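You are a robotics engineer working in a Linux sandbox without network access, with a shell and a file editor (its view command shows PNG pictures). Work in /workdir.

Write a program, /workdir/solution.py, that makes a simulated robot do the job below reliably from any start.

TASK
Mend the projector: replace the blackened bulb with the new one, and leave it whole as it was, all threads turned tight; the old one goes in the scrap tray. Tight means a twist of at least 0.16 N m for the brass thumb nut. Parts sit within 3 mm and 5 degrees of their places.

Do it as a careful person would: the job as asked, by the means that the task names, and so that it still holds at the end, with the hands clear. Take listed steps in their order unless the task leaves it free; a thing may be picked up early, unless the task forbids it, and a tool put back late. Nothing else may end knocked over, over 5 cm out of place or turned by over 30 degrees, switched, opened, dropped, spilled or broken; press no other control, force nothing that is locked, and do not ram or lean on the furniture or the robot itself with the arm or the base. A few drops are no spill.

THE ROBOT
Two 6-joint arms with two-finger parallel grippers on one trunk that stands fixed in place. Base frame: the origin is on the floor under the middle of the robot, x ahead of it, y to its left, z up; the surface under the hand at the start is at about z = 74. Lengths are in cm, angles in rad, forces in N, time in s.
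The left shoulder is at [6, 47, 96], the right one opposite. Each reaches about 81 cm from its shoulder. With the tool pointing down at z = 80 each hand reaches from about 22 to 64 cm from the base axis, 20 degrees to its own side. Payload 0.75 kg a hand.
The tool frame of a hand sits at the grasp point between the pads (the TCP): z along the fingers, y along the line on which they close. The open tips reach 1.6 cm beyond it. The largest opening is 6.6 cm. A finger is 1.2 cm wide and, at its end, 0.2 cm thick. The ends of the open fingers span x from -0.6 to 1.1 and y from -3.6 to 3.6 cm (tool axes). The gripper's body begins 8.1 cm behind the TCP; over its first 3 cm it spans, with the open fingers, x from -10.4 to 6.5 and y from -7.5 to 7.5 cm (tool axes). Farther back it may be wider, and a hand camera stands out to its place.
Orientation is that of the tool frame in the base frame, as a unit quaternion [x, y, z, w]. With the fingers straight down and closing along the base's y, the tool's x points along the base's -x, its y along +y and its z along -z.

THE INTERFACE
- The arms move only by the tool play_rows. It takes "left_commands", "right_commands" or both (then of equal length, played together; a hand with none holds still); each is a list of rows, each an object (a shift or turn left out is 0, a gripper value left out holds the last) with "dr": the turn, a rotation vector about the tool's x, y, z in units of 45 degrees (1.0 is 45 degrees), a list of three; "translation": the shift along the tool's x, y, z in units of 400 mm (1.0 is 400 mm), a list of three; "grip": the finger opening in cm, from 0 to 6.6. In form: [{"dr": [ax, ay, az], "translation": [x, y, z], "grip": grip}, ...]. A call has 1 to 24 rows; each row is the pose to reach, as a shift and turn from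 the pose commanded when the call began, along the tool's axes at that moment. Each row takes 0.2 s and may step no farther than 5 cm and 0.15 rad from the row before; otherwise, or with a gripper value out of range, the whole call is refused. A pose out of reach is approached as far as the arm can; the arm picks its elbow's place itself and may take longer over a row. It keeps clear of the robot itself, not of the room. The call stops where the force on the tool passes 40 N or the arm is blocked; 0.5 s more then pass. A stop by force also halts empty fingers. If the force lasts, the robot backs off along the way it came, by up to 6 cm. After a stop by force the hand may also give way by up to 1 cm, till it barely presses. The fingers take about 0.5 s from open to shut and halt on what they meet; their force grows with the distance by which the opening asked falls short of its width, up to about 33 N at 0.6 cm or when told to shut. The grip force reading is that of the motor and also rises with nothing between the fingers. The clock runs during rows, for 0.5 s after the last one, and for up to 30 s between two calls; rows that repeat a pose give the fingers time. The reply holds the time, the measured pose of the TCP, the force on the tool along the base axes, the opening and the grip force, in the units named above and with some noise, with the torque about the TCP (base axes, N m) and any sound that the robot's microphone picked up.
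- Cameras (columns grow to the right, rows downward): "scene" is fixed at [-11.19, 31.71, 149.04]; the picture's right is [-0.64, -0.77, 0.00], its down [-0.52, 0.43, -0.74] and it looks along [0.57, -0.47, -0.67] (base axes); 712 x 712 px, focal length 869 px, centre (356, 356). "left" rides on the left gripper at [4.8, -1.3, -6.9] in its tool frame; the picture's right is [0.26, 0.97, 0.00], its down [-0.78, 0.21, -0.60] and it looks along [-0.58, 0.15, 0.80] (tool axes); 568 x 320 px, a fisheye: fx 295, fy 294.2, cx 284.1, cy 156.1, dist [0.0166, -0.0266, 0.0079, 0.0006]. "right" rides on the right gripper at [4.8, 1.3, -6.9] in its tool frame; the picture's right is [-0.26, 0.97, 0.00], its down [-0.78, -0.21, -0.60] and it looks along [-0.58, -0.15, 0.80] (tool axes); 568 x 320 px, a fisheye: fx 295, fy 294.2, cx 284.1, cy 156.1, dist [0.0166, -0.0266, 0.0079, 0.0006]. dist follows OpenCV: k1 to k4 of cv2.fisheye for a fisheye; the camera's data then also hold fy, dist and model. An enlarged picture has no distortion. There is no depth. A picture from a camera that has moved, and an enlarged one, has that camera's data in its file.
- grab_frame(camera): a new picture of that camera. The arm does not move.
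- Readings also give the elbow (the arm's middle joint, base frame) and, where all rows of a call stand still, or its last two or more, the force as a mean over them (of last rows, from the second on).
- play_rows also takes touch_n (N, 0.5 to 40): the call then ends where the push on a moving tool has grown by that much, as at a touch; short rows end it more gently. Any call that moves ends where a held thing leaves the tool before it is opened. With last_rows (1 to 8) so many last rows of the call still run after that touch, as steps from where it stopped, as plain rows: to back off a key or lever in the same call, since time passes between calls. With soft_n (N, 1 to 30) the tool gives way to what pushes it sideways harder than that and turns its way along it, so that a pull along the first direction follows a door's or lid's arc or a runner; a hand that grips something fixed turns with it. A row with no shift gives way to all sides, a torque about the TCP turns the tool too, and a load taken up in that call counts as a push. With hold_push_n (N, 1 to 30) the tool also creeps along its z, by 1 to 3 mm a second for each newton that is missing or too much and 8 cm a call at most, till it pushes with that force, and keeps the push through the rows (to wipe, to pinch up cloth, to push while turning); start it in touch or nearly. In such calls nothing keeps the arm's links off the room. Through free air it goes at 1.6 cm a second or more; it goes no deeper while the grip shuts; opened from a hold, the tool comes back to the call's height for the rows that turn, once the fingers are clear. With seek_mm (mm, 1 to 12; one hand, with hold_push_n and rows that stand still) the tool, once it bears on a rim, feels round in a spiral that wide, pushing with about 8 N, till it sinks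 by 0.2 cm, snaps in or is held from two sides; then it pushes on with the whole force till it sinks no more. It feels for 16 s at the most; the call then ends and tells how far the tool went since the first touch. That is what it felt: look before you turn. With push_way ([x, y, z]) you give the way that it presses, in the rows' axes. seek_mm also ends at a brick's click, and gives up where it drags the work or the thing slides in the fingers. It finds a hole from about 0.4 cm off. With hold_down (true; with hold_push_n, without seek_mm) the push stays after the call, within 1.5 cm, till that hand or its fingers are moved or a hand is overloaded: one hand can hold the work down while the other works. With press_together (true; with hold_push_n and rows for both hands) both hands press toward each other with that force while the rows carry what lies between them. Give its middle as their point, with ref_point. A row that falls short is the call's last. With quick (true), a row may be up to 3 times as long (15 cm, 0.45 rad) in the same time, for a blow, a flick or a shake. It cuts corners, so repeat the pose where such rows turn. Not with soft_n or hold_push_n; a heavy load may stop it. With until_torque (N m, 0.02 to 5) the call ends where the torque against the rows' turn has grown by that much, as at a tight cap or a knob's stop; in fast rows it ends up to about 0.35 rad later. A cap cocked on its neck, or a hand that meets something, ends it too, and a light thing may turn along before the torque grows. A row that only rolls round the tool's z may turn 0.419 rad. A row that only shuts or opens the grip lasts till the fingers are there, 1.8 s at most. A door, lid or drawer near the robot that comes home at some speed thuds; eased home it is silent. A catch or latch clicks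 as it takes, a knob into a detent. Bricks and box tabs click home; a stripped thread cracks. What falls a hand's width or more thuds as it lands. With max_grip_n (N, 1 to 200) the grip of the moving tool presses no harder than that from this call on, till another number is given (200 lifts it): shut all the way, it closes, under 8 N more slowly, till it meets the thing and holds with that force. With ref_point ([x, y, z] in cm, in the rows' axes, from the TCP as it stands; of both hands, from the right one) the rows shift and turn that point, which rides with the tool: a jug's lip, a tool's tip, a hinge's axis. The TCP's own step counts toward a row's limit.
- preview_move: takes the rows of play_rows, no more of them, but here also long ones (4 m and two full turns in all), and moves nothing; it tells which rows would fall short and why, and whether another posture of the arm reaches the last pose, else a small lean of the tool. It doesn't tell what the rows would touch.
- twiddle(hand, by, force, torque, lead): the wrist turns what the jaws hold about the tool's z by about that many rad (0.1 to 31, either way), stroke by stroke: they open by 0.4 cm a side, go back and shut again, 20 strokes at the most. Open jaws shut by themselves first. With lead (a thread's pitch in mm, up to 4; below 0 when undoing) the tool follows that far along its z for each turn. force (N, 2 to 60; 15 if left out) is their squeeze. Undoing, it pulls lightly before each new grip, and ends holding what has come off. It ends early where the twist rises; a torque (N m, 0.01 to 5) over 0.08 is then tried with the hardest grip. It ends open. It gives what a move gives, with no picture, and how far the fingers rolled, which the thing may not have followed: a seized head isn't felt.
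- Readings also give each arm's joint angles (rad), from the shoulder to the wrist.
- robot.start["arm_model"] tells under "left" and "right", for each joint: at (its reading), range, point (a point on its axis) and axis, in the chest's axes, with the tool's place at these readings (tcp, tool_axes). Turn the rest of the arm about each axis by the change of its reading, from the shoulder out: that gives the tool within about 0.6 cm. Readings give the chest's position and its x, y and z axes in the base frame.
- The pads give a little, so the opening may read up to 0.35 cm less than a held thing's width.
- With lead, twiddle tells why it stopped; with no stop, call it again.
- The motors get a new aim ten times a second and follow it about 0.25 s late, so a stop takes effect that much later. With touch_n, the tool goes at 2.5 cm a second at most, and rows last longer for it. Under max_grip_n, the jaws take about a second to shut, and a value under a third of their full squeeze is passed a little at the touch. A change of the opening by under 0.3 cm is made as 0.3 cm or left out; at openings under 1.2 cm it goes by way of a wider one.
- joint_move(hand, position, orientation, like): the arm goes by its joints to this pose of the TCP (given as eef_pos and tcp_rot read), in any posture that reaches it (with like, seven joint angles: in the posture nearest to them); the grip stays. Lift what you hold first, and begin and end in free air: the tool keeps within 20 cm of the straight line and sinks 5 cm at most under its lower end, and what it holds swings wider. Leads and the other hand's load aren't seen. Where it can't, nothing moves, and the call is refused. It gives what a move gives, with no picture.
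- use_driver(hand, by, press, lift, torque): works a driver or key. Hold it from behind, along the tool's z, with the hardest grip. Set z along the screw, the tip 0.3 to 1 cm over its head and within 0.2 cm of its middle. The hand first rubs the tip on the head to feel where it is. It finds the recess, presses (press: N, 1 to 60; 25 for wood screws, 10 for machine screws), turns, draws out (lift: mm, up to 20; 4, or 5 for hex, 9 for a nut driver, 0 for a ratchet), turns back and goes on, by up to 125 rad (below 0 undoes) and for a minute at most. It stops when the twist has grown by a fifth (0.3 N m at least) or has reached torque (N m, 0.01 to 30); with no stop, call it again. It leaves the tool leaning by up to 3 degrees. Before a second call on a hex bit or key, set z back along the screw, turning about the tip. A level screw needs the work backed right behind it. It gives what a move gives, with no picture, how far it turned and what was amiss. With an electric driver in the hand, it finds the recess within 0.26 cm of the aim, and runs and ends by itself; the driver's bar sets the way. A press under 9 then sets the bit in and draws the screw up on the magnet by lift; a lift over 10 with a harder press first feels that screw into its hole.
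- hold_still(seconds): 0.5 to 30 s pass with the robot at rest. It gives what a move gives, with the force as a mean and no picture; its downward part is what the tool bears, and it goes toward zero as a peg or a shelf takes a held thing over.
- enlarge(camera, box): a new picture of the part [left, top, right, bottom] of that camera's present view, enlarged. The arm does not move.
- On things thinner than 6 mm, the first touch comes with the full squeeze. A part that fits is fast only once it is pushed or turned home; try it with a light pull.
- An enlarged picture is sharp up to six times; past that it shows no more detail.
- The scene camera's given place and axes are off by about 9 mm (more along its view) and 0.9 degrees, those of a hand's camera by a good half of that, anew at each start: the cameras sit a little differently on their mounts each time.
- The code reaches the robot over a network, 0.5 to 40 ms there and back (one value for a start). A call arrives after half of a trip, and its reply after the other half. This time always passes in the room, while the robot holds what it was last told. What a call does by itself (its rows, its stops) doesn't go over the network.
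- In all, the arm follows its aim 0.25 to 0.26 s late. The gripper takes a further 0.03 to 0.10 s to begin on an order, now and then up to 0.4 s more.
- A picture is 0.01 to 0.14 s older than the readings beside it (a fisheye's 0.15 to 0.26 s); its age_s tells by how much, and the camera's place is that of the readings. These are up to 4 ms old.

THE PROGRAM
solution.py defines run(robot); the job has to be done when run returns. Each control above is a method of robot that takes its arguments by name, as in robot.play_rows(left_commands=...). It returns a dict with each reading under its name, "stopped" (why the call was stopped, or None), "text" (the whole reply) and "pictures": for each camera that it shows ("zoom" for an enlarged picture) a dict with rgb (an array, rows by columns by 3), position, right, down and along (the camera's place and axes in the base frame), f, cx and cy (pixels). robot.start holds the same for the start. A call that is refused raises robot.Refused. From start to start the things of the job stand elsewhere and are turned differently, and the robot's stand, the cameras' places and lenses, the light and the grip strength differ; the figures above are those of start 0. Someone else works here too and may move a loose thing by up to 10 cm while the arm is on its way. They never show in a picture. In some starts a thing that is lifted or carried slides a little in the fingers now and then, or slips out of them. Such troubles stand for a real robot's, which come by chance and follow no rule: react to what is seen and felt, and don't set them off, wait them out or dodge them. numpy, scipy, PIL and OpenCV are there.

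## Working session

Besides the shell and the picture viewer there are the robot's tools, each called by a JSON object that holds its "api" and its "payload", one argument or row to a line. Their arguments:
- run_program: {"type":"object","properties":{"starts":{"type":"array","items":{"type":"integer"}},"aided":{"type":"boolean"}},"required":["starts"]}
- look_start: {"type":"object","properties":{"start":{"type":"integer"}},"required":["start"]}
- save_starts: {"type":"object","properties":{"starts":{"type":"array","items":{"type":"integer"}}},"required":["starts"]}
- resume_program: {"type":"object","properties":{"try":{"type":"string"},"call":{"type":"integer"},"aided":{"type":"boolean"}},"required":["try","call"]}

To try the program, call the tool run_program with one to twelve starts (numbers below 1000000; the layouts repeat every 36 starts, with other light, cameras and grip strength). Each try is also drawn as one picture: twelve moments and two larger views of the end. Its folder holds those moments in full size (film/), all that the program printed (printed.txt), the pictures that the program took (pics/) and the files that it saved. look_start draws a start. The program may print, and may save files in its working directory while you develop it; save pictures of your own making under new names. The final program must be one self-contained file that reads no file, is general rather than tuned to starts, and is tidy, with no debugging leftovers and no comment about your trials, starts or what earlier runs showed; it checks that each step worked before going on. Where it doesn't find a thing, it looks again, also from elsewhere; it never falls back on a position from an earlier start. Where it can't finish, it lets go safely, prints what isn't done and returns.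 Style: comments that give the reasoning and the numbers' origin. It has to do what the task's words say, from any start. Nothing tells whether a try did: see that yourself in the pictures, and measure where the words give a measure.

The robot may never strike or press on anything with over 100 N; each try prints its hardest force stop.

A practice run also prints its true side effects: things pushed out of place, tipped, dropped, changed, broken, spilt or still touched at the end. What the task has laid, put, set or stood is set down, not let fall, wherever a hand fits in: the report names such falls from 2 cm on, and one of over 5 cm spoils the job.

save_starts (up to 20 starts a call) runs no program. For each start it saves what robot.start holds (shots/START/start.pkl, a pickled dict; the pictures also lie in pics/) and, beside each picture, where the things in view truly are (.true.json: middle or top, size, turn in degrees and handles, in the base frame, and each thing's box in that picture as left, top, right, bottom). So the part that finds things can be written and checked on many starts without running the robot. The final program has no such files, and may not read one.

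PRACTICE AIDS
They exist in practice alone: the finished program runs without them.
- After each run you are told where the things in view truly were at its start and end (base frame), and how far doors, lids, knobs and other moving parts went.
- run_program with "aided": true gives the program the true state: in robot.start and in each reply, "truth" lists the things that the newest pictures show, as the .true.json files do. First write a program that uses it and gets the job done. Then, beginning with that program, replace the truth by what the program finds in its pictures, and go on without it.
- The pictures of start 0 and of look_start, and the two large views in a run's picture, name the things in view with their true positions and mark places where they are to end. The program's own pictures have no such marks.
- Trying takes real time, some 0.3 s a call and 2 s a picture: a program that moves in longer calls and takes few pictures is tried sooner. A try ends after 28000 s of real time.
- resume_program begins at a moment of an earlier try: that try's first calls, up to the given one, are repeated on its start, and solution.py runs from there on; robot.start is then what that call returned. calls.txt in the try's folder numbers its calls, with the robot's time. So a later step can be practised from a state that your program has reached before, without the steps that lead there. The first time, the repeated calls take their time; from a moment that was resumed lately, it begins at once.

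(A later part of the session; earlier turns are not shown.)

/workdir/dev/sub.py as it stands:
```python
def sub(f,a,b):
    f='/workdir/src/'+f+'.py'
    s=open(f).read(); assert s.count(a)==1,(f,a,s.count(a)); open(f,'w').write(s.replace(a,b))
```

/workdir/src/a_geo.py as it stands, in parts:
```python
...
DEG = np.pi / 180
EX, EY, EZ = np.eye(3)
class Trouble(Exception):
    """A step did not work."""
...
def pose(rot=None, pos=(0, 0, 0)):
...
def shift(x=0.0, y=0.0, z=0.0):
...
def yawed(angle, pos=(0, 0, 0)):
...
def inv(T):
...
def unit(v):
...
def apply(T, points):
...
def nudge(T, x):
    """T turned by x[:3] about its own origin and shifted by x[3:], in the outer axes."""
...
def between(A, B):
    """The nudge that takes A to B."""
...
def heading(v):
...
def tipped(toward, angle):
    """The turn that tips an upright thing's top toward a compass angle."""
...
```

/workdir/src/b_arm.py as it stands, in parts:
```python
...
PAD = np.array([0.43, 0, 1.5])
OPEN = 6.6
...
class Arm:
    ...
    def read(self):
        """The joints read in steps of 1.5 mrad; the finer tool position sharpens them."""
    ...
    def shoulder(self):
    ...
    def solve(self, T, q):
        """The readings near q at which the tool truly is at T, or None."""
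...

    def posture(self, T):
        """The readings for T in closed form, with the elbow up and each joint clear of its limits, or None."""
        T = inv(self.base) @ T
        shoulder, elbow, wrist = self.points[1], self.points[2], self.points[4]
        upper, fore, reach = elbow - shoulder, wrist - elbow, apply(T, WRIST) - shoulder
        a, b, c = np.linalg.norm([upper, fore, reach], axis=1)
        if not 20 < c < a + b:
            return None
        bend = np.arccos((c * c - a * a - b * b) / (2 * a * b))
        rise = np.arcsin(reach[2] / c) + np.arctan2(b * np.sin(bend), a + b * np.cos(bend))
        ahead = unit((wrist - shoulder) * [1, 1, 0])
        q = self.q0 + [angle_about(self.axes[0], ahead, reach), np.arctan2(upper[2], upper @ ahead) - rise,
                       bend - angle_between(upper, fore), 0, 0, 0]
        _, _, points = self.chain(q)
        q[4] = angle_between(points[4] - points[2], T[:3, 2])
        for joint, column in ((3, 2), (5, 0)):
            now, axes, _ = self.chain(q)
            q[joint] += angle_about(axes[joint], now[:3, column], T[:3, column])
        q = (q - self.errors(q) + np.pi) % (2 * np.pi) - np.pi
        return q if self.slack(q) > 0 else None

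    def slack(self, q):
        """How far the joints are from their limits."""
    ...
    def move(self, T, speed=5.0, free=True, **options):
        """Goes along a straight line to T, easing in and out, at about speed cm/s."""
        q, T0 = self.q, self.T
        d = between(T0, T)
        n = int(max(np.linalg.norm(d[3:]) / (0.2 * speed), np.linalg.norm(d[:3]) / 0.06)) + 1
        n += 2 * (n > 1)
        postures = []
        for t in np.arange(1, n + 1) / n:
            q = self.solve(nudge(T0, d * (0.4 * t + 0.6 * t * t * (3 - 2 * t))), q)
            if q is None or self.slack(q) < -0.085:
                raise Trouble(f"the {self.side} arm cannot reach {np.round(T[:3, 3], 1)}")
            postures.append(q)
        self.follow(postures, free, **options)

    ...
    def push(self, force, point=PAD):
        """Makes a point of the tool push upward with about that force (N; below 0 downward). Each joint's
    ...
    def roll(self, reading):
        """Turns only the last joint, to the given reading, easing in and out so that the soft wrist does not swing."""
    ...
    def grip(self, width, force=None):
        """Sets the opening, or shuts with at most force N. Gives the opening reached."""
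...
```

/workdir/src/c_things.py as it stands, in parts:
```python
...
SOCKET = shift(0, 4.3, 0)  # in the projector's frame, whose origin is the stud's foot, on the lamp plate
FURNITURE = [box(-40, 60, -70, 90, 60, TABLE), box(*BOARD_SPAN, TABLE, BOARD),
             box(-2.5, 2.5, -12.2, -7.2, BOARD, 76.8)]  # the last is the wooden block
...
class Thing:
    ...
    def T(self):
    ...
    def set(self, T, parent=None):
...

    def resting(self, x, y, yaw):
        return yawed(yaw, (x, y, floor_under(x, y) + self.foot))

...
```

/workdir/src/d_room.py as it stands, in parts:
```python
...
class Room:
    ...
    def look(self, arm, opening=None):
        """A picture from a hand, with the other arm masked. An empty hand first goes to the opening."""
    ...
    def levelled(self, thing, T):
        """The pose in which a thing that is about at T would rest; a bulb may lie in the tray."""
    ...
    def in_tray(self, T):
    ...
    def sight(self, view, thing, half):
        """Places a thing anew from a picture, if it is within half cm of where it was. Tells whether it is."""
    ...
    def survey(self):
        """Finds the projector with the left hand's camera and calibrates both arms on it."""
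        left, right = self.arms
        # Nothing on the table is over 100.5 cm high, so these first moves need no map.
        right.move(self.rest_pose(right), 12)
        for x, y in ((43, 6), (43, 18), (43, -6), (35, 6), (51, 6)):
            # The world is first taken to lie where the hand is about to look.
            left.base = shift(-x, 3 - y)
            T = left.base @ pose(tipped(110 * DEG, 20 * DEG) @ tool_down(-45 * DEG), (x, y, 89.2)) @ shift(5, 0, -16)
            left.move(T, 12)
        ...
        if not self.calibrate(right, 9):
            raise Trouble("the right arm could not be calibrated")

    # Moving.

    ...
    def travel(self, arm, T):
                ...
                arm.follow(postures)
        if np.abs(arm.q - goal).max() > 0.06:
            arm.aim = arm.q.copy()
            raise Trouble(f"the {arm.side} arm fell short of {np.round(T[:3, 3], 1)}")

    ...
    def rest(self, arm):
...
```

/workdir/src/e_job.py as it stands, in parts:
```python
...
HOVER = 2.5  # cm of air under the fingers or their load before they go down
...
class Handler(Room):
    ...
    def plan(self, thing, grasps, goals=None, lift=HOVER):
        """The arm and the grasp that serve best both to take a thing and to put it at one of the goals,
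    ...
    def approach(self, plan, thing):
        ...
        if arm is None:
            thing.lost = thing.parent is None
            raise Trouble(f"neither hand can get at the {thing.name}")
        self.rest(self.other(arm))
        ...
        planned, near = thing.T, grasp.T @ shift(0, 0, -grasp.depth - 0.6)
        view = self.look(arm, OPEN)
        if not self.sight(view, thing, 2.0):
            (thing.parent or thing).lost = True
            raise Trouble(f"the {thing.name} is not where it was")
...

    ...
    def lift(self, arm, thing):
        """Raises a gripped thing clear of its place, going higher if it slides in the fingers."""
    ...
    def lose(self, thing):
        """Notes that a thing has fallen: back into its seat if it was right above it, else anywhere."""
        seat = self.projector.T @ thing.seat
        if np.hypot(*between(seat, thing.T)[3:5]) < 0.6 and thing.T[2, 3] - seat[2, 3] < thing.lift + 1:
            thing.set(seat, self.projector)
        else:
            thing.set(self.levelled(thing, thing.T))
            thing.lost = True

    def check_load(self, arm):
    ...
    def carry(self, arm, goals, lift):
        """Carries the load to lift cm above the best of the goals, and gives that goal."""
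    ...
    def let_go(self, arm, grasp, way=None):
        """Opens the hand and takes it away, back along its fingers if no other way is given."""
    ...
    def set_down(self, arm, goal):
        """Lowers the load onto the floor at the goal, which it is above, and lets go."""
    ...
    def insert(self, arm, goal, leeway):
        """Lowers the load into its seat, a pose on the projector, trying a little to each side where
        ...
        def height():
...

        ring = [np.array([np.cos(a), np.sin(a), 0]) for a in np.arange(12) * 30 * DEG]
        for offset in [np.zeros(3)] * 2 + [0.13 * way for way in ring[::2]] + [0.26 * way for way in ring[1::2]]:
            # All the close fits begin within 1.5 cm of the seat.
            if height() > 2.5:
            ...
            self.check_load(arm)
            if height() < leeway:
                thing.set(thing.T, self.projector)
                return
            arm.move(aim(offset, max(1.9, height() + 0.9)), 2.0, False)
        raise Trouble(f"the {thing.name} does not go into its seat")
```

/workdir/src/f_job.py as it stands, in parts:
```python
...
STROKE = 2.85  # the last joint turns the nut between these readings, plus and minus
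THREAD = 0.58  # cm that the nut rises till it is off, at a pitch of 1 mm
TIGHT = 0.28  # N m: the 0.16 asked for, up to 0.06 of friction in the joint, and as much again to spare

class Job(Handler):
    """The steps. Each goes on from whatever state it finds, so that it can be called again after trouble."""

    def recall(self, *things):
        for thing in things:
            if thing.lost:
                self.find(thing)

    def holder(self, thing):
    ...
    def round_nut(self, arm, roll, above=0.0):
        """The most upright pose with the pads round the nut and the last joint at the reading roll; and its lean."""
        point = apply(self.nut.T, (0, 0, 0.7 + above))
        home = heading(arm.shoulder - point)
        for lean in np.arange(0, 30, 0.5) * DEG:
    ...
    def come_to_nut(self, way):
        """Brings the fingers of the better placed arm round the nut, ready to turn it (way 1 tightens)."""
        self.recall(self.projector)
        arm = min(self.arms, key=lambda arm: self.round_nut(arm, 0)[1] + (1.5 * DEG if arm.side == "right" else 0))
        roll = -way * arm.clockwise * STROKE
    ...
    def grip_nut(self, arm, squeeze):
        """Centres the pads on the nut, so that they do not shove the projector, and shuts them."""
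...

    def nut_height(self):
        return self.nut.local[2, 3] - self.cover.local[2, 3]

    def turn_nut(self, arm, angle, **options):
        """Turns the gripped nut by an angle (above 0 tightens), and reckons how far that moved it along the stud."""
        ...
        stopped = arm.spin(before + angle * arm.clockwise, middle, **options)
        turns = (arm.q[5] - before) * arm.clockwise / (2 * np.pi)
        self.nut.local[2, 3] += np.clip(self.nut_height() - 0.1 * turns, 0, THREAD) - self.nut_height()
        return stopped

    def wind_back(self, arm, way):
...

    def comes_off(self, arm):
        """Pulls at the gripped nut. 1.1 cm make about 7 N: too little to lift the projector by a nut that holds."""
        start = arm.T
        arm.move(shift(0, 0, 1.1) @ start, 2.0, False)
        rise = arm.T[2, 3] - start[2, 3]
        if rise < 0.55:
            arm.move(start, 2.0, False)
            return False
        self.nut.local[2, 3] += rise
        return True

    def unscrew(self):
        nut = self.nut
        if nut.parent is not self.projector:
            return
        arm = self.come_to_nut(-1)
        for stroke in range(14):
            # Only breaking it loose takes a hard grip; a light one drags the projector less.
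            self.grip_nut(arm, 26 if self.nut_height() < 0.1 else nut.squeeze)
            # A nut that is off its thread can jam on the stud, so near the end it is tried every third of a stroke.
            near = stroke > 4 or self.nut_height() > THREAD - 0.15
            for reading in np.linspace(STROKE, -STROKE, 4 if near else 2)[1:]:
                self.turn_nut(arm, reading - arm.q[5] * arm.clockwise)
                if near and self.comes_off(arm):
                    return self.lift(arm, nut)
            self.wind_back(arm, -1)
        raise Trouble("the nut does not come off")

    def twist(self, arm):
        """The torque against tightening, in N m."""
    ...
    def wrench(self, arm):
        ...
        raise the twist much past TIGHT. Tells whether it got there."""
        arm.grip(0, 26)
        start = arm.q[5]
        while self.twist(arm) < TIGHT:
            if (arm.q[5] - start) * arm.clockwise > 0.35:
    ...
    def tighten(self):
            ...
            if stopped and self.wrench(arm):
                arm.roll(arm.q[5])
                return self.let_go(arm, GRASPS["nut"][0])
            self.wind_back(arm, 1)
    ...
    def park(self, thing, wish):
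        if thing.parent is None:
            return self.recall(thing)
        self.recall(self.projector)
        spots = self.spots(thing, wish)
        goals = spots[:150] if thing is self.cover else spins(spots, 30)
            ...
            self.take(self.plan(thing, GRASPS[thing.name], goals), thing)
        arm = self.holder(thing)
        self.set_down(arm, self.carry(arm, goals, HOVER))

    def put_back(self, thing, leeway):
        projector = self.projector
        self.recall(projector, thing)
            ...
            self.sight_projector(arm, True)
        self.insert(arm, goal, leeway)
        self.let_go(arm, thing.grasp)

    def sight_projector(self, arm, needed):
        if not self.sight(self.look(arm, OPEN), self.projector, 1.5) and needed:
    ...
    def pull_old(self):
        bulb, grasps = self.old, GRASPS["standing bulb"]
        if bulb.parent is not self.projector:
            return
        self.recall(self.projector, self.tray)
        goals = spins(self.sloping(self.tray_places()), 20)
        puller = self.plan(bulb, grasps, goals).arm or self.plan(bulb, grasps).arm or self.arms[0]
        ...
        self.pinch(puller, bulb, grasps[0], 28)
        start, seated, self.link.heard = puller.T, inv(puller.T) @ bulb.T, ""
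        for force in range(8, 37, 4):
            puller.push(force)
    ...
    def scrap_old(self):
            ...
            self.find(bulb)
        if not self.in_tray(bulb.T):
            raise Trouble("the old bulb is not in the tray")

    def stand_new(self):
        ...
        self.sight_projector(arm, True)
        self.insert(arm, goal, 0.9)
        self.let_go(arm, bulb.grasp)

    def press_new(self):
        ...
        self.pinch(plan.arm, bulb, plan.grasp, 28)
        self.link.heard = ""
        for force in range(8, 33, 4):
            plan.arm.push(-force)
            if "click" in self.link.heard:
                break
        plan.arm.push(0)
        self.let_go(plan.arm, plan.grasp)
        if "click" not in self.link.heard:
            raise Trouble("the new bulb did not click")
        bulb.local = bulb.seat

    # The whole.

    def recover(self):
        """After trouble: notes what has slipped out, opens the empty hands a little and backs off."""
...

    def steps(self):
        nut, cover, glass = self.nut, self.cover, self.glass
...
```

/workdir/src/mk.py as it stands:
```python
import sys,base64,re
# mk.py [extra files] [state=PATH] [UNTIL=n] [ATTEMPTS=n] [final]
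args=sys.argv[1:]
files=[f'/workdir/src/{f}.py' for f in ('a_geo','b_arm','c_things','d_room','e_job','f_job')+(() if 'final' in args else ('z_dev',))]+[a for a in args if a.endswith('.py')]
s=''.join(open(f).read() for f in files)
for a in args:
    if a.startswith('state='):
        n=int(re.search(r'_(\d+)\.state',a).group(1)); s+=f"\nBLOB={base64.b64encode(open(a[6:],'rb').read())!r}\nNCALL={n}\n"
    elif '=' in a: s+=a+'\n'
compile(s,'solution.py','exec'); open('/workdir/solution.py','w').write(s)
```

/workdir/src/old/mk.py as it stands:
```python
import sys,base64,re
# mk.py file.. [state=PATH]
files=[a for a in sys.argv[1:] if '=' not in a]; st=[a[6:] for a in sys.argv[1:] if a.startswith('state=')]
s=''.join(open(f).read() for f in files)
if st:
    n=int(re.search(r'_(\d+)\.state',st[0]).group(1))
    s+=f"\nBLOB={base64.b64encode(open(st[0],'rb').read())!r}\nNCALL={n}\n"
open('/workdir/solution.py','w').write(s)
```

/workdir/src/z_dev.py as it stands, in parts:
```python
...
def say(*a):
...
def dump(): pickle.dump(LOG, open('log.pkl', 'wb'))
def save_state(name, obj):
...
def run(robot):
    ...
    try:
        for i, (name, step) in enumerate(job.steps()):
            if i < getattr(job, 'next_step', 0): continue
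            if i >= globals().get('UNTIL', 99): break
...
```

```bash
cd /workdir
python3 - <<'E'
exec(open('dev/sub.py').read())
sub('b_arm','''            q = self.solve(nudge(T0, d * (0.4 * t + 0.6 * t * t * (3 - 2 * t))), q)
            if q is None or self.slack(q) < -0.085:
                raise Trouble(f"the {self.side} arm cannot reach {np.round(T[:3, 3], 1)}")
            postures.append(q)
''','''            q = self.reach(nudge(T0, d * (0.4 * t + 0.6 * t * t * (3 - 2 * t))), q)
            postures.append(q)
''')
sub('b_arm','''    def posture(self, T):
''','''    def reach(self, T, q):
        """The readings near q for T. At the end of its reach, the tool tips about its pads toward the shoulder."""
        point = apply(T, PAD)
        for lean in np.arange(0, 6, 0.5) * DEG:
            found = self.solve(pose(tipped(heading(self.shoulder - point), lean), point) @ shift(*-point) @ T, q)
            if found is not None and self.slack(found) > -0.07:
                return found
        raise Trouble(f"the {self.side} arm cannot reach {np.round(T[:3, 3], 1)}")

    def posture(self, T):
''')
sub('d_room','''        if np.abs(arm.q - goal).max() > 0.06:
''','''        miss = between(T, arm.T)
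        if np.linalg.norm(miss[:3]) > 6 * DEG or np.linalg.norm(miss[3:]) > 2:
''')
sub('c_things','''FURNITURE = [''','''THREAD = 0.6  # cm that the nut rises till it is off: six turns at a pitch of 1 mm
FURNITURE = [''')
sub('f_job','''THREAD = 0.58  # cm that the nut rises till it is off, at a pitch of 1 mm
''','''HARD = 26  # N: a grip that holds against about 22 N along the pads
''')
sub('e_job','''        view = self.look(arm, OPEN)
        if not self.sight(view, thing, 2.0):
''','''        if not self.sight(self.look(arm, OPEN), thing, 2.0):
''')
sub('e_job','''            thing.lost = thing.parent is None
            raise Trouble(f"the fingers shut''','''            if thing.parent is None or width < grasp.width / 3:
                thing.mislay()
            raise Trouble(f"the fingers shut''')
sub('c_things','''    def resting(self, x, y, yaw):
        return yawed(''','''    def mislay(self):
        """It is not where it was thought to be, and will be searched for from there."""
        self.parent, self.local, self.lost = None, self.T, True

    def resting(self, x, y, yaw):
        return yawed(''')
sub('e_job','''        seat = self.projector.T @ thing.seat
        if np.hypot(*between(seat, thing.T)[3:5]) < 0.6 and thing.T[2, 3] - seat[2, 3] < thing.lift + 1:
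            thing.set(seat, self.projector)
        else:
            thing.set(self.levelled(thing, thing.T))
            thing.lost = True
''','''        seat = self.projector.T @ thing.seat @ shift(0, 0, THREAD * (thing is self.nut))
        if np.hypot(*between(seat, thing.T)[3:5]) < 0.8 and thing.T[2, 3] - seat[2, 3] < thing.lift + 2.5:
            thing.set(seat, self.projector)
        else:
            thing.set(self.levelled(thing, thing.T))
            thing.mislay()
''')
sub('e_job','''        ring = [np.array([np.cos(a), np.sin(a), 0]) for a in np.arange(12) * 30 * DEG]
        for offset in [np.zeros(3)] * 2 + [0.13 * way for way in ring[::2]] + [0.26 * way for way in ring[1::2]]:
''','''        # A picture tells least along the line of sight. Each fit takes up a miss of about 1.5 mm.
        along = unit(((arm.T @ arm.mount)[:3, 3] - thing.T[:3, 3]) * [1, 1, 0])
        for a, b in ((0, 0), (0, 0), (1, 0), (-1, 0), (0, 1), (0, -1), (2, 0), (-2, 0), (1, 1), (1, -1), (-1, 1), (-1, -1), (0, 2), (0, -2)):
            offset = 0.18 * (a * along + b * np.cross(EZ, along))
''')
sub('e_job','''            if height() < leeway:
                thing.set(thing.T, self.projector)
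                return
''','''            if height() < leeway:
                return
''')
s=open('src/f_job.py').read()
a=s.index('    def comes_off'); b=s.index('    def twist')
s=s[:a]+'''    def comes_off(self, arm):
        """Pulls at the nut, and tells whether it rose. 0.85 cm make about 8 N: too little to lift the projector."""
        arm.grip(0, HARD)
        start = arm.T
        arm.move(shift(0, 0, 0.85) @ start, 2.0, False)
        rise = arm.T[2, 3] - start[2, 3]
        if rise < 0.5 or arm.force[2] < -6:
            arm.move(start, 2.0, False)
            return False
        self.nut.local[2, 3] += rise
        return True

    def unscrew(self):
        nut = self.nut
        arm = self.come_to_nut(-1)
        for _ in range(12):
            # Only breaking it loose takes a hard grip; a light one drags the projector less.
            self.grip_nut(arm, HARD if self.undone < 0.1 else nut.squeeze)
            # A nut that is off its thread can jam on the stud, so near the end it is tried every third of a stroke.
            near = self.undone > THREAD - 0.12
            for reading in np.linspace(STROKE, -STROKE, 4 if near else 2)[1:]:
                self.turn_nut(arm, reading - arm.q[5] * arm.clockwise)
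                if self.undone > THREAD - 0.03 and self.comes_off(arm):
                    return self.lift(arm, nut)
            self.wind_back(arm, -1)
        raise Trouble("the nut does not come off")

'''+s[b:]
open('src/f_job.py','w').write(s)
sub('f_job','''    def nut_height(self):
        return self.nut.local[2, 3] - self.cover.local[2, 3]

''','')
sub('f_job','''        turns = (arm.q[5] - before) * arm.clockwise / (2 * np.pi)
        self.nut.local[2, 3] += np.clip(self.nut_height() - 0.1 * turns, 0, THREAD) - self.nut_height()
''','''        undone = np.clip(self.undone - 0.1 * (arm.q[5] - before) * arm.clockwise / (2 * np.pi), 0, THREAD)
        self.nut.local[2, 3] += undone - self.undone
        self.undone = undone
''')
sub('f_job','''        point = apply(self.nut.T, (0, 0, 0.7 + above))
''','''        # The higher the nut, the deeper it is taken, so that it may slide a little once it is carried.
        point = apply(self.nut.T, (0, 0, 0.7 - 0.4 * self.undone + above))
''')
sub('f_job','''        arm.grip(0, 26)
        start = arm.q[5]
''','''        arm.grip(0, HARD)
        start = arm.q[5]
''')
sub('f_job','''    """The steps. Each goes on from whatever state it finds, so that it can be called again after trouble."""

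''','''    """The steps. Each goes on from whatever state it finds, so that it can be called again after trouble."""

    surveyed = snapped = tight = False
    undone = 0.0  # cm that the nut has been turned up the stud

''')
sub('d_room','''            raise Trouble("the right arm could not be calibrated")
''','''            raise Trouble("the right arm could not be calibrated")
        self.surveyed = True
''')
sub('f_job','''                arm.roll(arm.q[5])
                return self.let_go''','''                self.tight = True
                arm.roll(arm.q[5])
                return self.let_go''')
sub('f_job','''        if thing.parent is None:
            return self.recall(thing)
        self.recall(self.projector)
''','''        self.recall(self.projector)
''')
sub('f_job','''        arm = self.holder(thing)
        self.set_down(arm, self.carry(arm, goals, HOVER))

''','''        arm = self.holder(thing)
        self.set_down(arm, self.carry(arm, goals, HOVER))
        self.recall(thing)

''')
sub('f_job','''        self.insert(arm, goal, leeway)
        self.let_go(arm, thing.grasp)
''','''        self.insert(arm, goal, leeway)
        thing.set(projector.T @ thing.seat @ shift(0, 0, THREAD * (thing is self.nut)), projector)
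        self.let_go(arm, thing.grasp)
''')
sub('f_job','''        if bulb.parent is not self.projector:
            return
        self.recall(self.projector, self.tray)
''','''        self.recall(self.projector, self.tray)
''')
sub('f_job','''        if not self.in_tray(bulb.T):
            raise Trouble("the old bulb is not in the tray")
''','''        if not self.in_tray(bulb.T):
            raise Trouble("the old bulb is not in the tray")
''')
sub('f_job','''        self.insert(arm, goal, 0.9)
''','''        self.insert(arm, goal, 0.9)
        bulb.set(projector.T @ bulb.seat, projector)
''')
s=open('src/f_job.py').read()
a=s.index('''        self.link.heard = ""
        for force in range(8, 33'''); b=s.index('    # The whole.')
s=s[:a]+'''        for force in range(8, 33, 4):
            plan.arm.push(-force)
            self.snapped = "snap" in self.link.heard
            if self.snapped:
                break
        plan.arm.push(0)
        self.let_go(plan.arm, plan.grasp)
        if not self.snapped:
            raise Trouble("the new bulb did not snap home")

'''+s[b:]
a=s.index('    def steps(self)')
s=s[:a]+'''    def to_do(self):
        """The steps that are left as things stand, each with its name."""
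        projector, nut, cover, glass, old, new = self.projector, self.nut, self.cover, self.glass, self.old, self.new
        closed = not self.snapped  # the lamp house has to be open till the new bulb is in
        scrapped = old.parent is None and not old.lost and self.in_tray(old.T)
        # The parts are set down at the board's far end, out of the way of bulbs and tray.
        steps = [(not self.surveyed, "find the projector", self.survey),
                 (self.tray.local is None or new.local is None, "find the tray and the new bulb", lambda: self.recall(self.tray, new)),
                 (closed and nut.parent is projector, "unscrew the nut", self.unscrew),
                 (closed and nut.parent, "set the nut aside", lambda: self.park(nut, (-6, 36))),
                 (closed and cover.parent, "set the cover aside", lambda: self.park(cover, (6, 30))),
                 (closed and glass.parent, "set the heat glass aside", lambda: self.park(glass, (-6, 29))),
                 (old.parent is projector, "pull the old bulb", self.pull_old),
                 (not scrapped, "lay the old bulb in the tray", self.scrap_old),
                 (new.parent is not projector, "stand the new bulb in the socket", self.stand_new),
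                 (closed, "press the new bulb home", self.press_new),
                 (closed or glass.parent is not projector, "put the heat glass back", lambda: self.put_back(glass, 0.3)),
                 (closed or cover.parent is not projector, "put the cover back", lambda: self.put_back(cover, 0.35)),
                 (closed or nut.parent is not projector, "put the nut on the stud", lambda: self.put_back(nut, 0.85)),
                 (not self.tight, "turn the nut tight", self.tighten)]
        return [(name, step) for due, name, step in steps if due]
'''
s=s.replace("closed = not self.snapped  # the lamp house has to be open till the new bulb is in","unmended = not self.snapped").replace("(closed","(unmended")
open('src/f_job.py','w').write(s)
sub('f_job','''        start, seated, self.link.heard = puller.T, inv(puller.T) @ bulb.T, ""
''','''        start, seated, self.link.heard = puller.T, inv(puller.T) @ bulb.T, ""
''')
s=open('src/z_dev.py').read()
a=s.index("    try:\n        for i, (name, step)")
s=s[:a]+'''    if 'FIX' in globals(): exec(FIX)
    ORDER = ['find the p', 'find the t', 'unscrew', 'set the nut', 'set the cover', 'set the heat', 'pull', 'lay', 'stand', 'press', 'put the heat', 'put the cover', 'put the nut', 'turn']
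    tries = {}
    try:
        while job.to_do():
            name, step = job.to_do()[0]; i = [name.startswith(o) for o in ORDER].index(True)
            tries[i] = tries.get(i, 0) + 1
            if tries[i] == 1: save_state(f's{i}', job)
            if i >= globals().get('UNTIL', 99) or tries[i] > globals().get('ATTEMPTS', 3): return print('gave up at', name)
            say('=====', i, name); dump()
            try: step()
            except Trouble as e:
                say('TROUBLE', e); print('trouble', name, e); job.recover()
        save_state('s14', job)
        for arm in job.arms: job.rest(arm)
        print('done')
    except Exception: say(traceback.format_exc()); raise
    finally: dump()
'''
open('src/z_dev.py','w').write(s)
E
grep -n "lost = " src/*.py; ls runs/018_start3/*.state; python3 src/mk.py state=runs/018_start3/s9_447.state 'FIX="job.surveyed=True; job.undone=0.6; job.new.local=job.new.seat"' ATTEMPTS=2
```

```text
src/c_things.py:84:        self.lost = True  # it has to be searched for
src/c_things.py:91:        self.parent, self.local, self.lost = parent, T if parent is None else inv(parent.T) @ T, False
src/c_things.py:95:        self.parent, self.local, self.lost = None, self.T, True
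src/e_job.py:141:            thing.lost = thing.parent is None
src/e_job.py:147:            (thing.parent or thing).lost = True
src/e_job.py:231:        thing.lost = not self.sight(self.look(arm, OPEN), thing, 2.0)
src/f_job.py:50:            self.projector.lost = True
src/f_job.py:63:            self.projector.lost = True
src/f_job.py:171:            self.projector.lost = True
runs/018_start3/s0_0.state
runs/018_start3/s1_68.state
runs/018_start3/s2_76.state
runs/018_start3/s3_174.state
runs/018_start3/s4_188.state
runs/018_start3/s5_219.state
runs/018_start3/s6_249.state
runs/018_start3/s7_288.state
runs/018_start3/s8_316.state
runs/018_start3/s9_447.state
```

{"api": "resume_program", "payload": {
  "try": "018_start3",
  "call": 447,
  "aided": true
}}

```text
start 3: the program ran to its end; ended at 1466 s after 350 calls; force stops 0; side effects: none; picture: runs/019_start3/film.png
truly, at the start (base frame, cm): louvred cover middle [41.7, 17.9, 84.3], turned -90.0 degrees; new bulb middle [47.6, 5.0, 76.3], turned 10.0 degrees; brass thumb nut middle [41.7, 15.1, 89.9], turned -90.0 degrees; scrap tray top [41.7, -2.8, 75.4], turned -90.0 degrees; scrap tray middle [41.7, -2.8, 76.1], turned -90.0 degrees; projector middle [41.7, 24.9, 82.6], turned -90.0 degrees; short lap board middle [41.7, 23.5, 75.4], turned -90.0 degrees
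truly, at the end (base frame, cm): louvred cover middle [41.7, 17.9, 84.3], turned -90.0 degrees; brass thumb nut middle [41.7, 15.1, 89.9], turned -117.0 degrees; blackened bulb middle [41.1, -3.2, 76.7], turned -92.0 degrees; scrap tray top [41.7, -2.8, 75.4], turned -90.0 degrees; projector middle [41.7, 24.9, 82.6], turned -90.0 degrees; short lap board middle [41.7, 23.5, 75.4], turned -90.0 degrees
done
```

```bash
cd /workdir; grep -v "travel\|seated" runs/019_start3/trace.txt | sed 's/  */ /g' | cut -c1-170 | sed -n '/===== 10/,$p' | head -130
```

```text
[470 866s] ===== 10 put the heat glass back
[470 866s] plan heat glass 1.7 0.5s ('left', 'lean 1', array([-0., -0., -3.]))
[473 871s] match projector OK 84 109 0.95 d [-0.15 -0.02 0.12] [-0.01 -0.05 -1.3 ] TRUE [ 0. 9.8 82.6] y-90 t0 err [0.07 0.01 0.12]
[475 875s] match heat glass OK 127 128 0.71 d [-0.01 -0.02 -0.02] [ 0.14 0.06 -0.01] TRUE [-6.5 30. 79.3] y-29 t0 err [-0.08 0.01 -0.02]
[478 878s] match heat glass OK 134 135 0.67 d [0.05 0.01 0.06] [ 0.16 -0.09 -0.01] TRUE [-6.5 30. 79.3] y-29 t0 err [-0.02 0.02 0.06]
[488 892s] advance left [-6.15 29.88 82.17] short 0.03 F [ 0.9 -0.2 2.2] err [-0. -0.11 0.03]
[489 894s] pinch heat glass 4.19 pad in thing [-0.18 0.04 -3.21]
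[491 896s] load heat glass OK 94 96 0.65 d [-0.01 -0. -0.03] [-0.38 -0.13 0.02] w 4.19 TRUE [-6.5 29.9 82. ] y-29 t0 err [-0.09 -0.02 0.02]
[494 903s] load heat glass OK 92 96 0.60 d [ 0.02 0.01 -0.02] [ 0.05 -0.09 -0. ] w 4.19 TRUE [-0.3 4.2 93.5] y-91 t1 err [ 0.05 0. -0. ]
[511 927s] advance left [ 0.03 3.97 88.88] short -0.03 F [0.2 0.1 1.9] err [-0.1 0.11 -0.03]
[523 944s] advance left [ 0.03 3.97 86.48] short 0.35 F [ 0.5 -1.2 7.4] err [0.08 0.04 0.34]
[524 944s] load heat glass OK 91 96 0.40 d [ 0. 0.02 -0.03] [ 0.52 0.42 -0.03] w 4.19 TRUE [ 0. 4.3 84.3] y-90 t0 err [0.06 0.07 0. ]
[526 948s] ===== 11 put the cover back
[526 948s] plan cover 1.7 0.0s ('left', 'lean 1', array([ 0. , 2.8, -3. ]))
[529 952s] match projector OK 132 169 0.87 d [ 0.09 -0.04 -0.07] [-0.37 -0.08 0.41] TRUE [ 0. 9.8 82.6] y-90 t0 err [ 0.09 -0.02 -0.14]
[532 961s] match cover OK 171 174 0.98 d [ 0.01 -0.02 0.14] [ 0.05 -0.11 0.03] TRUE [ 3.2 32.9 79.9] y90 t0 err [-0.1 -0.04 0.14]
[534 963s] match cover OK 175 177 0.98 d [-0. 0.01 0.16] [ 0.07 -0.13 -0.08] TRUE [ 3.2 32.9 79.9] y90 t0 err [-0.11 -0.03 0.16]
[542 972s] advance left [ 3.09 33.27 83.47] short 0.04 F [0.4 0.2 2.7] err [-0.03 -0.06 0.04]
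[543 973s] pinch cover 5.75 pad in thing [-0.01 2.81 -3.02]
[545 975s] load cover OK 154 158 1.00 d [ 0.03 0.02 -0.04] [ 0.05 -0.03 -0.08] w 5.75 TRUE [ 3.2 32.9 82.3] y89 t0 err [-0.07 -0.08 0.16]
[548 985s] load cover OK 155 158 1.00 d [0. 0. 0.] [-0.05 0.03 -0.02] w 5.75 TRUE [-0.1 2.6 95.9] y-91 t0 err [0.07 0.11 0.11]
[566 1006s] advance left [ 0.03 2.39 89.47] short -0.27 F [ 0.7 -0.7 1.1] err [-0.18 0.03 -0.27]
[580 1023s] advance left [ 0.03 2.39 87.07] short 0.62 F [-0.5 0.8 12.3] err [-0.02 0.1 0.63]
[581 1023s] load cover OK 149 156 0.97 d [-0.01 0.01 0. ] [ 0.1 0.26 -0.02] w 5.75 TRUE [ 0. 2.8 84.3] y-90 t0 err [0.02 0.12 0.05]
[583 1028s] ===== 12 put the nut on the stud
[583 1028s] plan nut 2.9 0.8s ('left', 'lean 1', array([ 0. , -0. , 0.7]))
[586 1039s] match nut OK 44 51 0.97 d [ 0.02 -0.02 0.07] [ 0.01 -0.01 -0. ] TRUE [-6.5 35.9 75.7] y98 t0 err [0.01 0.06 0.12]
[589 1042s] match nut OK 47 51 0.95 d [ 0.01 -0.07 0.01] [ 0.01 0.01 -0. ] TRUE [-6.5 35.9 75.7] y98 t0 err [ 0.02 -0.02 0.06]
[594 1048s] advance left [-6.82 36.08 77.22] short 0.05 F [ 0.8 -0.2 2.9] err [ 0.1 -0.02 0.05]
[595 1051s] pinch nut 2.54 pad in thing [-0.06 0.1 0.6 ]
[597 1053s] load nut OK 28 31 0.75 d [-0.06 0. -0.08] [-0.01 0.7 0. ] w 2.54 TRUE [-6.1 35.9 78.4] y98 t1 err [0.01 0.02 0.06]
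[600 1062s] load nut OK 30 32 0.91 d [-0.01 0.02 0.04] [-0.02 0.49 0. ] w 2.54 TRUE [-0.2 -0.1 92.3] y-113 t0 err [ 0.09 0.01 -0.08]
[601 1062s] match projector OK 108 116 0.87 d [-0.09 0.11 0.02] [ 0.04 0.08 -0.04] TRUE [ 0. 9.8 82.6] y-90 t0 err [0.02 0.07 0.03]
[602 1062s] load nut OK 32 32 0.89 d [-0. 0.01 0.01] [-0.04 0.56 0.01] w 2.54 TRUE [-0.2 -0.1 92.3] y-113 t0 err [ 0.1 0.01 -0.08]
[602 1062s] match projector OK 108 116 0.87 d [0.01 0.01 0.01] [0.08 0.09 0.07] TRUE [ 0. 9.8 82.6] y-90 t0 err [0.02 0.07 0.02]
[615 1083s] advance left [ 0.11 -0.23 90.79] short 0.88 F [-0.5 0.5 7. ] err [ 0.16 -0.18 0.88]
[616 1083s] load nut OK 31 32 0.93 d [ 0.06 0.01 -0.01] [-0.03 0.71 0. ] w 2.51 TRUE [ 0. -0.1 90.5] y-110 t0 err [ 0.12 0.03 -0.16]
[618 1088s] ===== 13 turn the nut tight
[622 1097s] match projector OK 201 223 0.98 d [ 0.12 -0.07 0.01] [ 0.14 -0.22 0.14] TRUE [ 0. 9.7 82.6] y-90 t0 err [0.11 0.1 0.03]
[625 1102s] match projector OK 154 177 0.95 d [ 0.04 -0.01 0.03] [ 0.14 -0.37 0. ] TRUE [ 0. 9.7 82.6] y-90 t0 err [0.14 0.08 0.05]
[630 1108s] advance left [-0.15 0.3 91.78] short -0.02 F [-0.6 -0.3 1.7] err [ 0.03 -0. -0.02]
[631 1108s] match projector OK 143 166 0.91 d [-0.04 -0.02 0.02] [ 0.1 -0.22 -0.21] TRUE [ 0. 9.7 82.6] y-90 t0 err [0.14 0.07 0.04]
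[632 1111s] pinch nut 2.55 pad in thing [-0. 0.02 0.39]
[635 1124s] spun left -2.543 lag -0.011 twist 0.038 F [-2.5 1.2 -1.2] w 2.54 pad [-0.01 0.03 0.35] TRUE [ 0. -0.1 90.5] y-56 t0 err 
[638 1130s] match projector OK 133 162 0.92 d [0.02 0.03 0.02] [ 0.21 -0.3 0.03] TRUE [ 0. 9.7 82.6] y-90 t0 err [0.15 0.09 0.06]
[640 1134s] pinch nut 2.56 pad in thing [-0.01 0.02 0.44]
[643 1149s] spun left -2.546 lag -0.008 twist 0.043 F [-1. 1.6 0.1] w 2.56 pad [0.01 0.01 0.38] TRUE [ 0. -0.1 90.4] y-4 t0 err [
[646 1155s] match projector OK 130 159 0.94 d [-0.01 -0.02 0.03] [ 0.19 -0.32 -0.02] TRUE [ 0. 9.7 82.6] y-90 t0 err [0.14 0.08 0.06]
[648 1159s] pinch nut 2.55 pad in thing [ 0.05 -0.02 0.52]
[651 1174s] spun left -2.548 lag -0.006 twist 0.033 F [-2.7 2.4 0.2] w 2.56 pad [0.06 0.03 0.48] TRUE [ 0. -0.1 90.3] y49 t0 err [
[654 1180s] match projector OK 135 165 0.94 d [-0.01 0.01 0.02] [ 0.18 -0.23 -0.06] TRUE [ 0. 9.7 82.6] y-90 t0 err [0.15 0.09 0.05]
[657 1185s] pinch nut 2.51 pad in thing [ 0.08 -0.09 0.6 ]
[660 1200s] spun left -2.546 lag -0.009 twist 0.029 F [ 1.1 -0.4 1.8] w 2.51 pad [0.14 0.01 0.54] TRUE [ 0. -0.1 90.2] y100 t0 err 
[663 1206s] match projector OK 138 161 0.96 d [ 0.02 -0.03 0.04] [ 0.03 -0.25 0.08] TRUE [ 0. 9.7 82.6] y-90 t0 err [0.15 0.06 0.04]
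[665 1210s] pinch nut 2.54 pad in thing [ 0.01 -0.02 0.58]
[668 1225s] spun left -2.546 lag -0.009 twist 0.024 F [-1. 0.4 -0.4] w 2.52 pad [ 0.05 -0. 0.54] TRUE [ 0. -0.1 90.1] y156 t0 err 
[671 1232s] match projector OK 140 158 0.95 d [ 0.01 -0. 0.06] [ 0.06 -0.39 -0.06] TRUE [ 0. 9.7 82.6] y-90 t0 err [0.16 0.05 0.07]
[673 1236s] pinch nut 2.55 pad in thing [0.01 0.03 0.59]
[676 1250s] spun left -2.546 lag -0.009 twist 0.031 F [-0.3 -0.5 -0.2] w 2.54 pad [0. 0.01 0.54] TRUE [ 0. -0.1 90. ] y-151 t0 err
[679 1257s] match projector OK 147 161 0.94 d [0.02 0.03 0.04] [ 0.17 -0.37 0.05] TRUE [ 0. 9.7 82.6] y-90 t0 err [0.17 0.08 0.07]
[681 1261s] pinch nut 2.56 pad in thing [-0.03 0.05 0.62]
[684 1274s] spun left -2.550 lag -0.005 twist 0.067 F [-2.7 2.6 0.5] w 2.56 pad [-0.05 0. 0.58] TRUE [ 0. -0.1 89.9] y-99 t0 err 
[687 1281s] match projector OK 139 160 0.94 d [-0.03 -0.02 0.04] [ 0.15 -0.31 -0.13] TRUE [ 0. 9.7 82.6] y-90 t0 err [0.17 0.06 0.07]
[689 1284s] pinch nut 2.54 pad in thing [ 0.05 -0. 0.67]
[692 1302s] spun left -2.546 lag -0.009 twist 0.049 F [ 2. -1.9 -0.4] w 2.52 pad [0.3 0.02 0.71] TRUE [ 0. -0.1 89.9] y-110 t0 err
[695 1308s] match projector OK 144 166 0.96 d [ 0.02 -0.03 0.07] [-0.03 -0.33 0.06] TRUE [ 0. 9.7 82.6] y-90 t0 err [0.18 0.04 0.06]
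[697 1312s] pinch nut 2.54 pad in thing [-0.01 0.1 0.67]
[698 1313s] STOP play_rows stopped in row 3 (left hand): the torque grew by the amount asked; the commanded pose is now the measured one
[698 1313s] spun left 2.798 lag 0.000 twist -0.162 F [-3.3 1.7 0.4] w 2.54 pad [-0.05 0.16 0.69] TRUE [ 0. -0.1 89.9] y-111 t0 err
[700 1316s] roll 2.786 lag -0.025 twist 0.106 w 2.5 TRUE [ 0. -0.1 89.9] y-111 t0 -90.0
[701 1317s] roll 2.773 lag -0.032 twist 0.110 w 2.5 TRUE [ 0. -0.1 89.9] y-111 t0 -90.0
[702 1318s] roll 2.752 lag -0.031 twist 0.140 w 2.5 TRUE [ 0. -0.1 89.9] y-111 t0 -90.0
[703 1320s] roll 2.731 lag -0.028 twist 0.104 w 2.5 TRUE [ 0. -0.1 89.9] y-111 t0 -90.0
[704 1321s] roll 2.716 lag -0.033 twist 0.147 w 2.5 TRUE [ 0. -0.1 89.9] y-112 t0 -90.0
[705 1322s] roll 2.702 lag -0.036 twist 0.166 w 2.5 TRUE [ 0. -0.1 89.9] y-112 t0 -90.0
[706 1324s] roll 2.688 lag -0.037 twist 0.175 w 2.5 TRUE [ 0. -0.1 89.9] y-113 t0 -90.0
[707 1325s] roll 2.670 lag -0.033 twist 0.199 w 2.5 TRUE [ 0. -0.1 89.9] y-113 t0 -90.0
[708 1326s] roll 2.660 lag -0.035 twist 0.167 w 2.5 TRUE [ 0. -0.1 89.9] y-113 t0 -90.0
[709 1328s] roll 2.648 lag -0.037 twist 0.167 w 2.5 TRUE [ 0. -0.1 89.9] y-114 t0 -90.0
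[710 1329s] roll 2.635 lag -0.039 twist 0.199 w 2.5 TRUE [ 0. -0.1 89.9] y-114 t0 -90.0
[711 1330s] roll 2.623 lag -0.039 twist 0.236 w 2.5 TRUE [ 0. -0.1 89.9] y-114 t0 -90.0
[712 1332s] roll 2.618 lag -0.042 twist 0.226 w 2.5 TRUE [ 0. -0.1 89.9] y-114 t0 -90.0
[713 1333s] roll 2.609 lag -0.042 twist 0.191 w 2.5 TRUE [ 0. -0.1 89.9] y-114 t0 -90.0
[714 1334s] roll 2.594 lag -0.039 twist 0.201 w 2.5 TRUE [ 0. -0.1 89.9] y-115 t0 -90.0
[715 1336s] roll 2.585 lag -0.042 twist 0.202 w 2.5 TRUE [ 0. -0.1 89.9] y-115 t0 -90.0
[716 1337s] roll 2.569 lag -0.037 twist 0.188 w 2.5 TRUE [ 0. -0.1 89.9] y-115 t0 -90.0
[717 1338s] roll 2.561 lag -0.041 twist 0.214 w 2.5 TRUE [ 0. -0.1 89.9] y-115 t0 -90.0
[718 1340s] roll 2.546 lag -0.037 twist 0.198 w 2.5 TRUE [ 0. -0.1 89.9] y-115 t0 -90.0
[719 1341s] roll 2.538 lag -0.040 twist 0.199 w 2.5 TRUE [ 0. -0.1 89.9] y-115 t0 -90.0
[720 1342s] roll 2.522 lag -0.036 twist 0.180 w 2.5 TRUE [ 0. -0.1 89.9] y-115 t0 -90.0
[721 1344s] roll 2.503 lag -0.031 twist 0.144 w 2.5 TRUE [ 0. -0.1 89.9] y-115 t0 -90.0
[722 1345s] roll 2.491 lag -0.035 twist 0.179 w 2.5 TRUE [ 0. -0.1 89.9] y-115 t0 -90.0
[723 1346s] roll 2.478 lag -0.036 twist 0.210 w 2.5 TRUE [ 0. -0.1 89.9] y-115 t0 -90.0
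[724 1348s] roll 2.470 lag -0.038 twist 0.200 w 2.5 TRUE [ 0. -0.1 89.9] y-115 t0 -90.0
[725 1349s] roll 2.454 lag -0.034 twist 0.195 w 2.51 TRUE [ 0. -0.1 89.9] y-115 t0 -90.0
[726 1350s] roll 2.445 lag -0.038 twist 0.215 w 2.51 TRUE [ 0. -0.1 89.9] y-115 t0 -90.0
[729 1353s] match projector OK 152 169 0.95 d [0. 0.02 0.03] [ 0.06 -0.34 0.07] TRUE [ 0. 9.7 82.6] y-90 t0 err [0.17 0.06 0.04]
[735 1362s] pinch nut 2.55 pad in thing [ 0.07 -0.09 0.75]
[736 1363s] STOP play_rows stopped in row 3 (left hand): the torque grew by the amount asked; the commanded pose is now the measured one
[736 1363s] spun left 2.710 lag 0.000 twist -0.100 F [-2.8 2.1 0.1] w 2.54 pad [0.03 0. 0.76] TRUE [ 0. -0.1 89.9] y-115 t0 err
[738 1366s] roll 2.705 lag -0.028 twist 0.102 w 2.5 TRUE [ 0. -0.1 89.9] y-115 t0 -90.0
[739 1367s] roll 2.681 lag -0.025 twist 0.099 w 2.5 TRUE [ 0. -0.1 89.9] y-115 t0 -90.0
[740 1368s] roll 2.660 lag -0.025 twist 0.145 w 2.5 TRUE [ 0. -0.1 89.9] y-115 t0 -90.0
[741 1370s] roll 2.649 lag -0.031 twist 0.167 w 2.5 TRUE [ 0. -0.1 89.9] y-115 t0 -90.0
[742 1371s] roll 2.635 lag -0.032 twist 0.202 w 2.5 TRUE [ 0. -0.1 89.9] y-115 t0 -90.0
[743 1372s] roll 2.628 lag -0.036 twist 0.195 w 2.5 TRUE [ 0. -0.1 89.9] y-115 t0 -90.0
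[744 1374s] roll 2.618 lag -0.038 twist 0.175 w 2.5 TRUE [ 0. -0.1 89.9] y-115 t0 -90.0
[745 1375s] roll 2.606 lag -0.040 twist 0.222 w 2.5 TRUE [ 0. -0.1 89.9] y-115 t0 -90.0
[746 1376s] roll 2.595 lag -0.039 twist 0.175 w 2.5 TRUE [ 0. -0.1 89.9] y-115 t0 -90.0
[747 1378s] roll 2.585 lag -0.042 twist 0.184 w 2.5 TRUE [ 0. -0.1 89.9] y-116 t0 -90.0
[748 1379s] roll 2.569 lag -0.039 twist 0.204 w 2.5 TRUE [ 0. -0.1 89.9] y-116 t0 -90.0
[749 1380s] roll 2.557 lag -0.039 twist 0.194 w 2.5 TRUE [ 0. -0.1 89.9] y-116 t0 -90.0
[750 1382s] roll 2.545 lag -0.039 twist 0.204 w 2.5 TRUE [ 0. -0.1 89.9] y-116 t0 -90.0
[751 1383s] roll 2.534 lag -0.039 twist 0.233 w 2.5 TRUE [ 0. -0.1 89.9] y-116 t0 -90.0
[752 1384s] roll 2.529 lag -0.043 twist 0.214 w 2.5 TRUE [ 0. -0.1 89.9] y-116 t0 -90.0
[753 1386s] roll 2.512 lag -0.035 twist 0.245 w 2.5 TRUE [ 0. -0.1 89.9] y-116 t0 -90.0
[754 1387s] roll 2.498 lag -0.028 twist 0.173 w 2.5 TRUE [ 0. -0.1 89.9] y-116 t0 -90.0
[755 1388s] roll 2.491 lag -0.036 twist 0.172 w 2.5 TRUE [ 0. -0.1 89.9] y-116 t0 -90.0
[756 1390s] roll 2.478 lag -0.037 twist 0.197 w 2.5 TRUE [ 0. -0.1 89.9] y-116 t0 -90.0
[757 1391s] roll 2.466 lag -0.037 twist 0.227 w 2.5 TRUE [ 0. -0.1 89.9] y-116 t0 -90.0
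[758 1393s] roll 2.461 lag -0.041 twist 0.236 w 2.5 TRUE [ 0. -0.1 89.9] y-116 t0 -90.0
[759 1394s] roll 2.447 lag -0.035 twist 0.197 w 2.5 TRUE [ 0. -0.1 89.9] y-116 t0 -90.0
[760 1395s] roll 2.436 lag -0.036 twist 0.195 w 2.51 TRUE [ 0. -0.1 89.9] y-116 t0 -90.0
[761 1397s] roll 2.426 lag -0.038 twist 0.205 w 2.51 TRUE [ 0. -0.1 89.9] y-116 t0 -90.0
[762 1398s] roll 2.416 lag -0.039 twist 0.220 w 2.51 TRUE [ 0. -0.1 89.9] y-116 t0 -90.0
[763 1399s] roll 2.405 lag -0.037 twist 0.225 w 2.51 TRUE [ 0. -0.1 89.9] y-116 t0 -90.0
[764 1401s] roll 2.398 lag -0.039 twist 0.222 w 2.51 TRUE [ 0. -0.1 89.9] y-116 t0 -90.0
[765 1402s] roll 2.389 lag -0.040 twist 0.204 w 2.51 TRUE [ 0. -0.1 89.9] y-116 t0 -90.0
[766 1403s] roll 2.375 lag -0.038 twist 0.238 w 2.51 TRUE [ 0. -0.1 89.9] y-116 t0 -90.0
[767 1405s] roll 2.367 lag -0.037 twist 0.207 w 2.51 TRUE [ 0. -0.1 89.9] y-116 t0 -90.0
```

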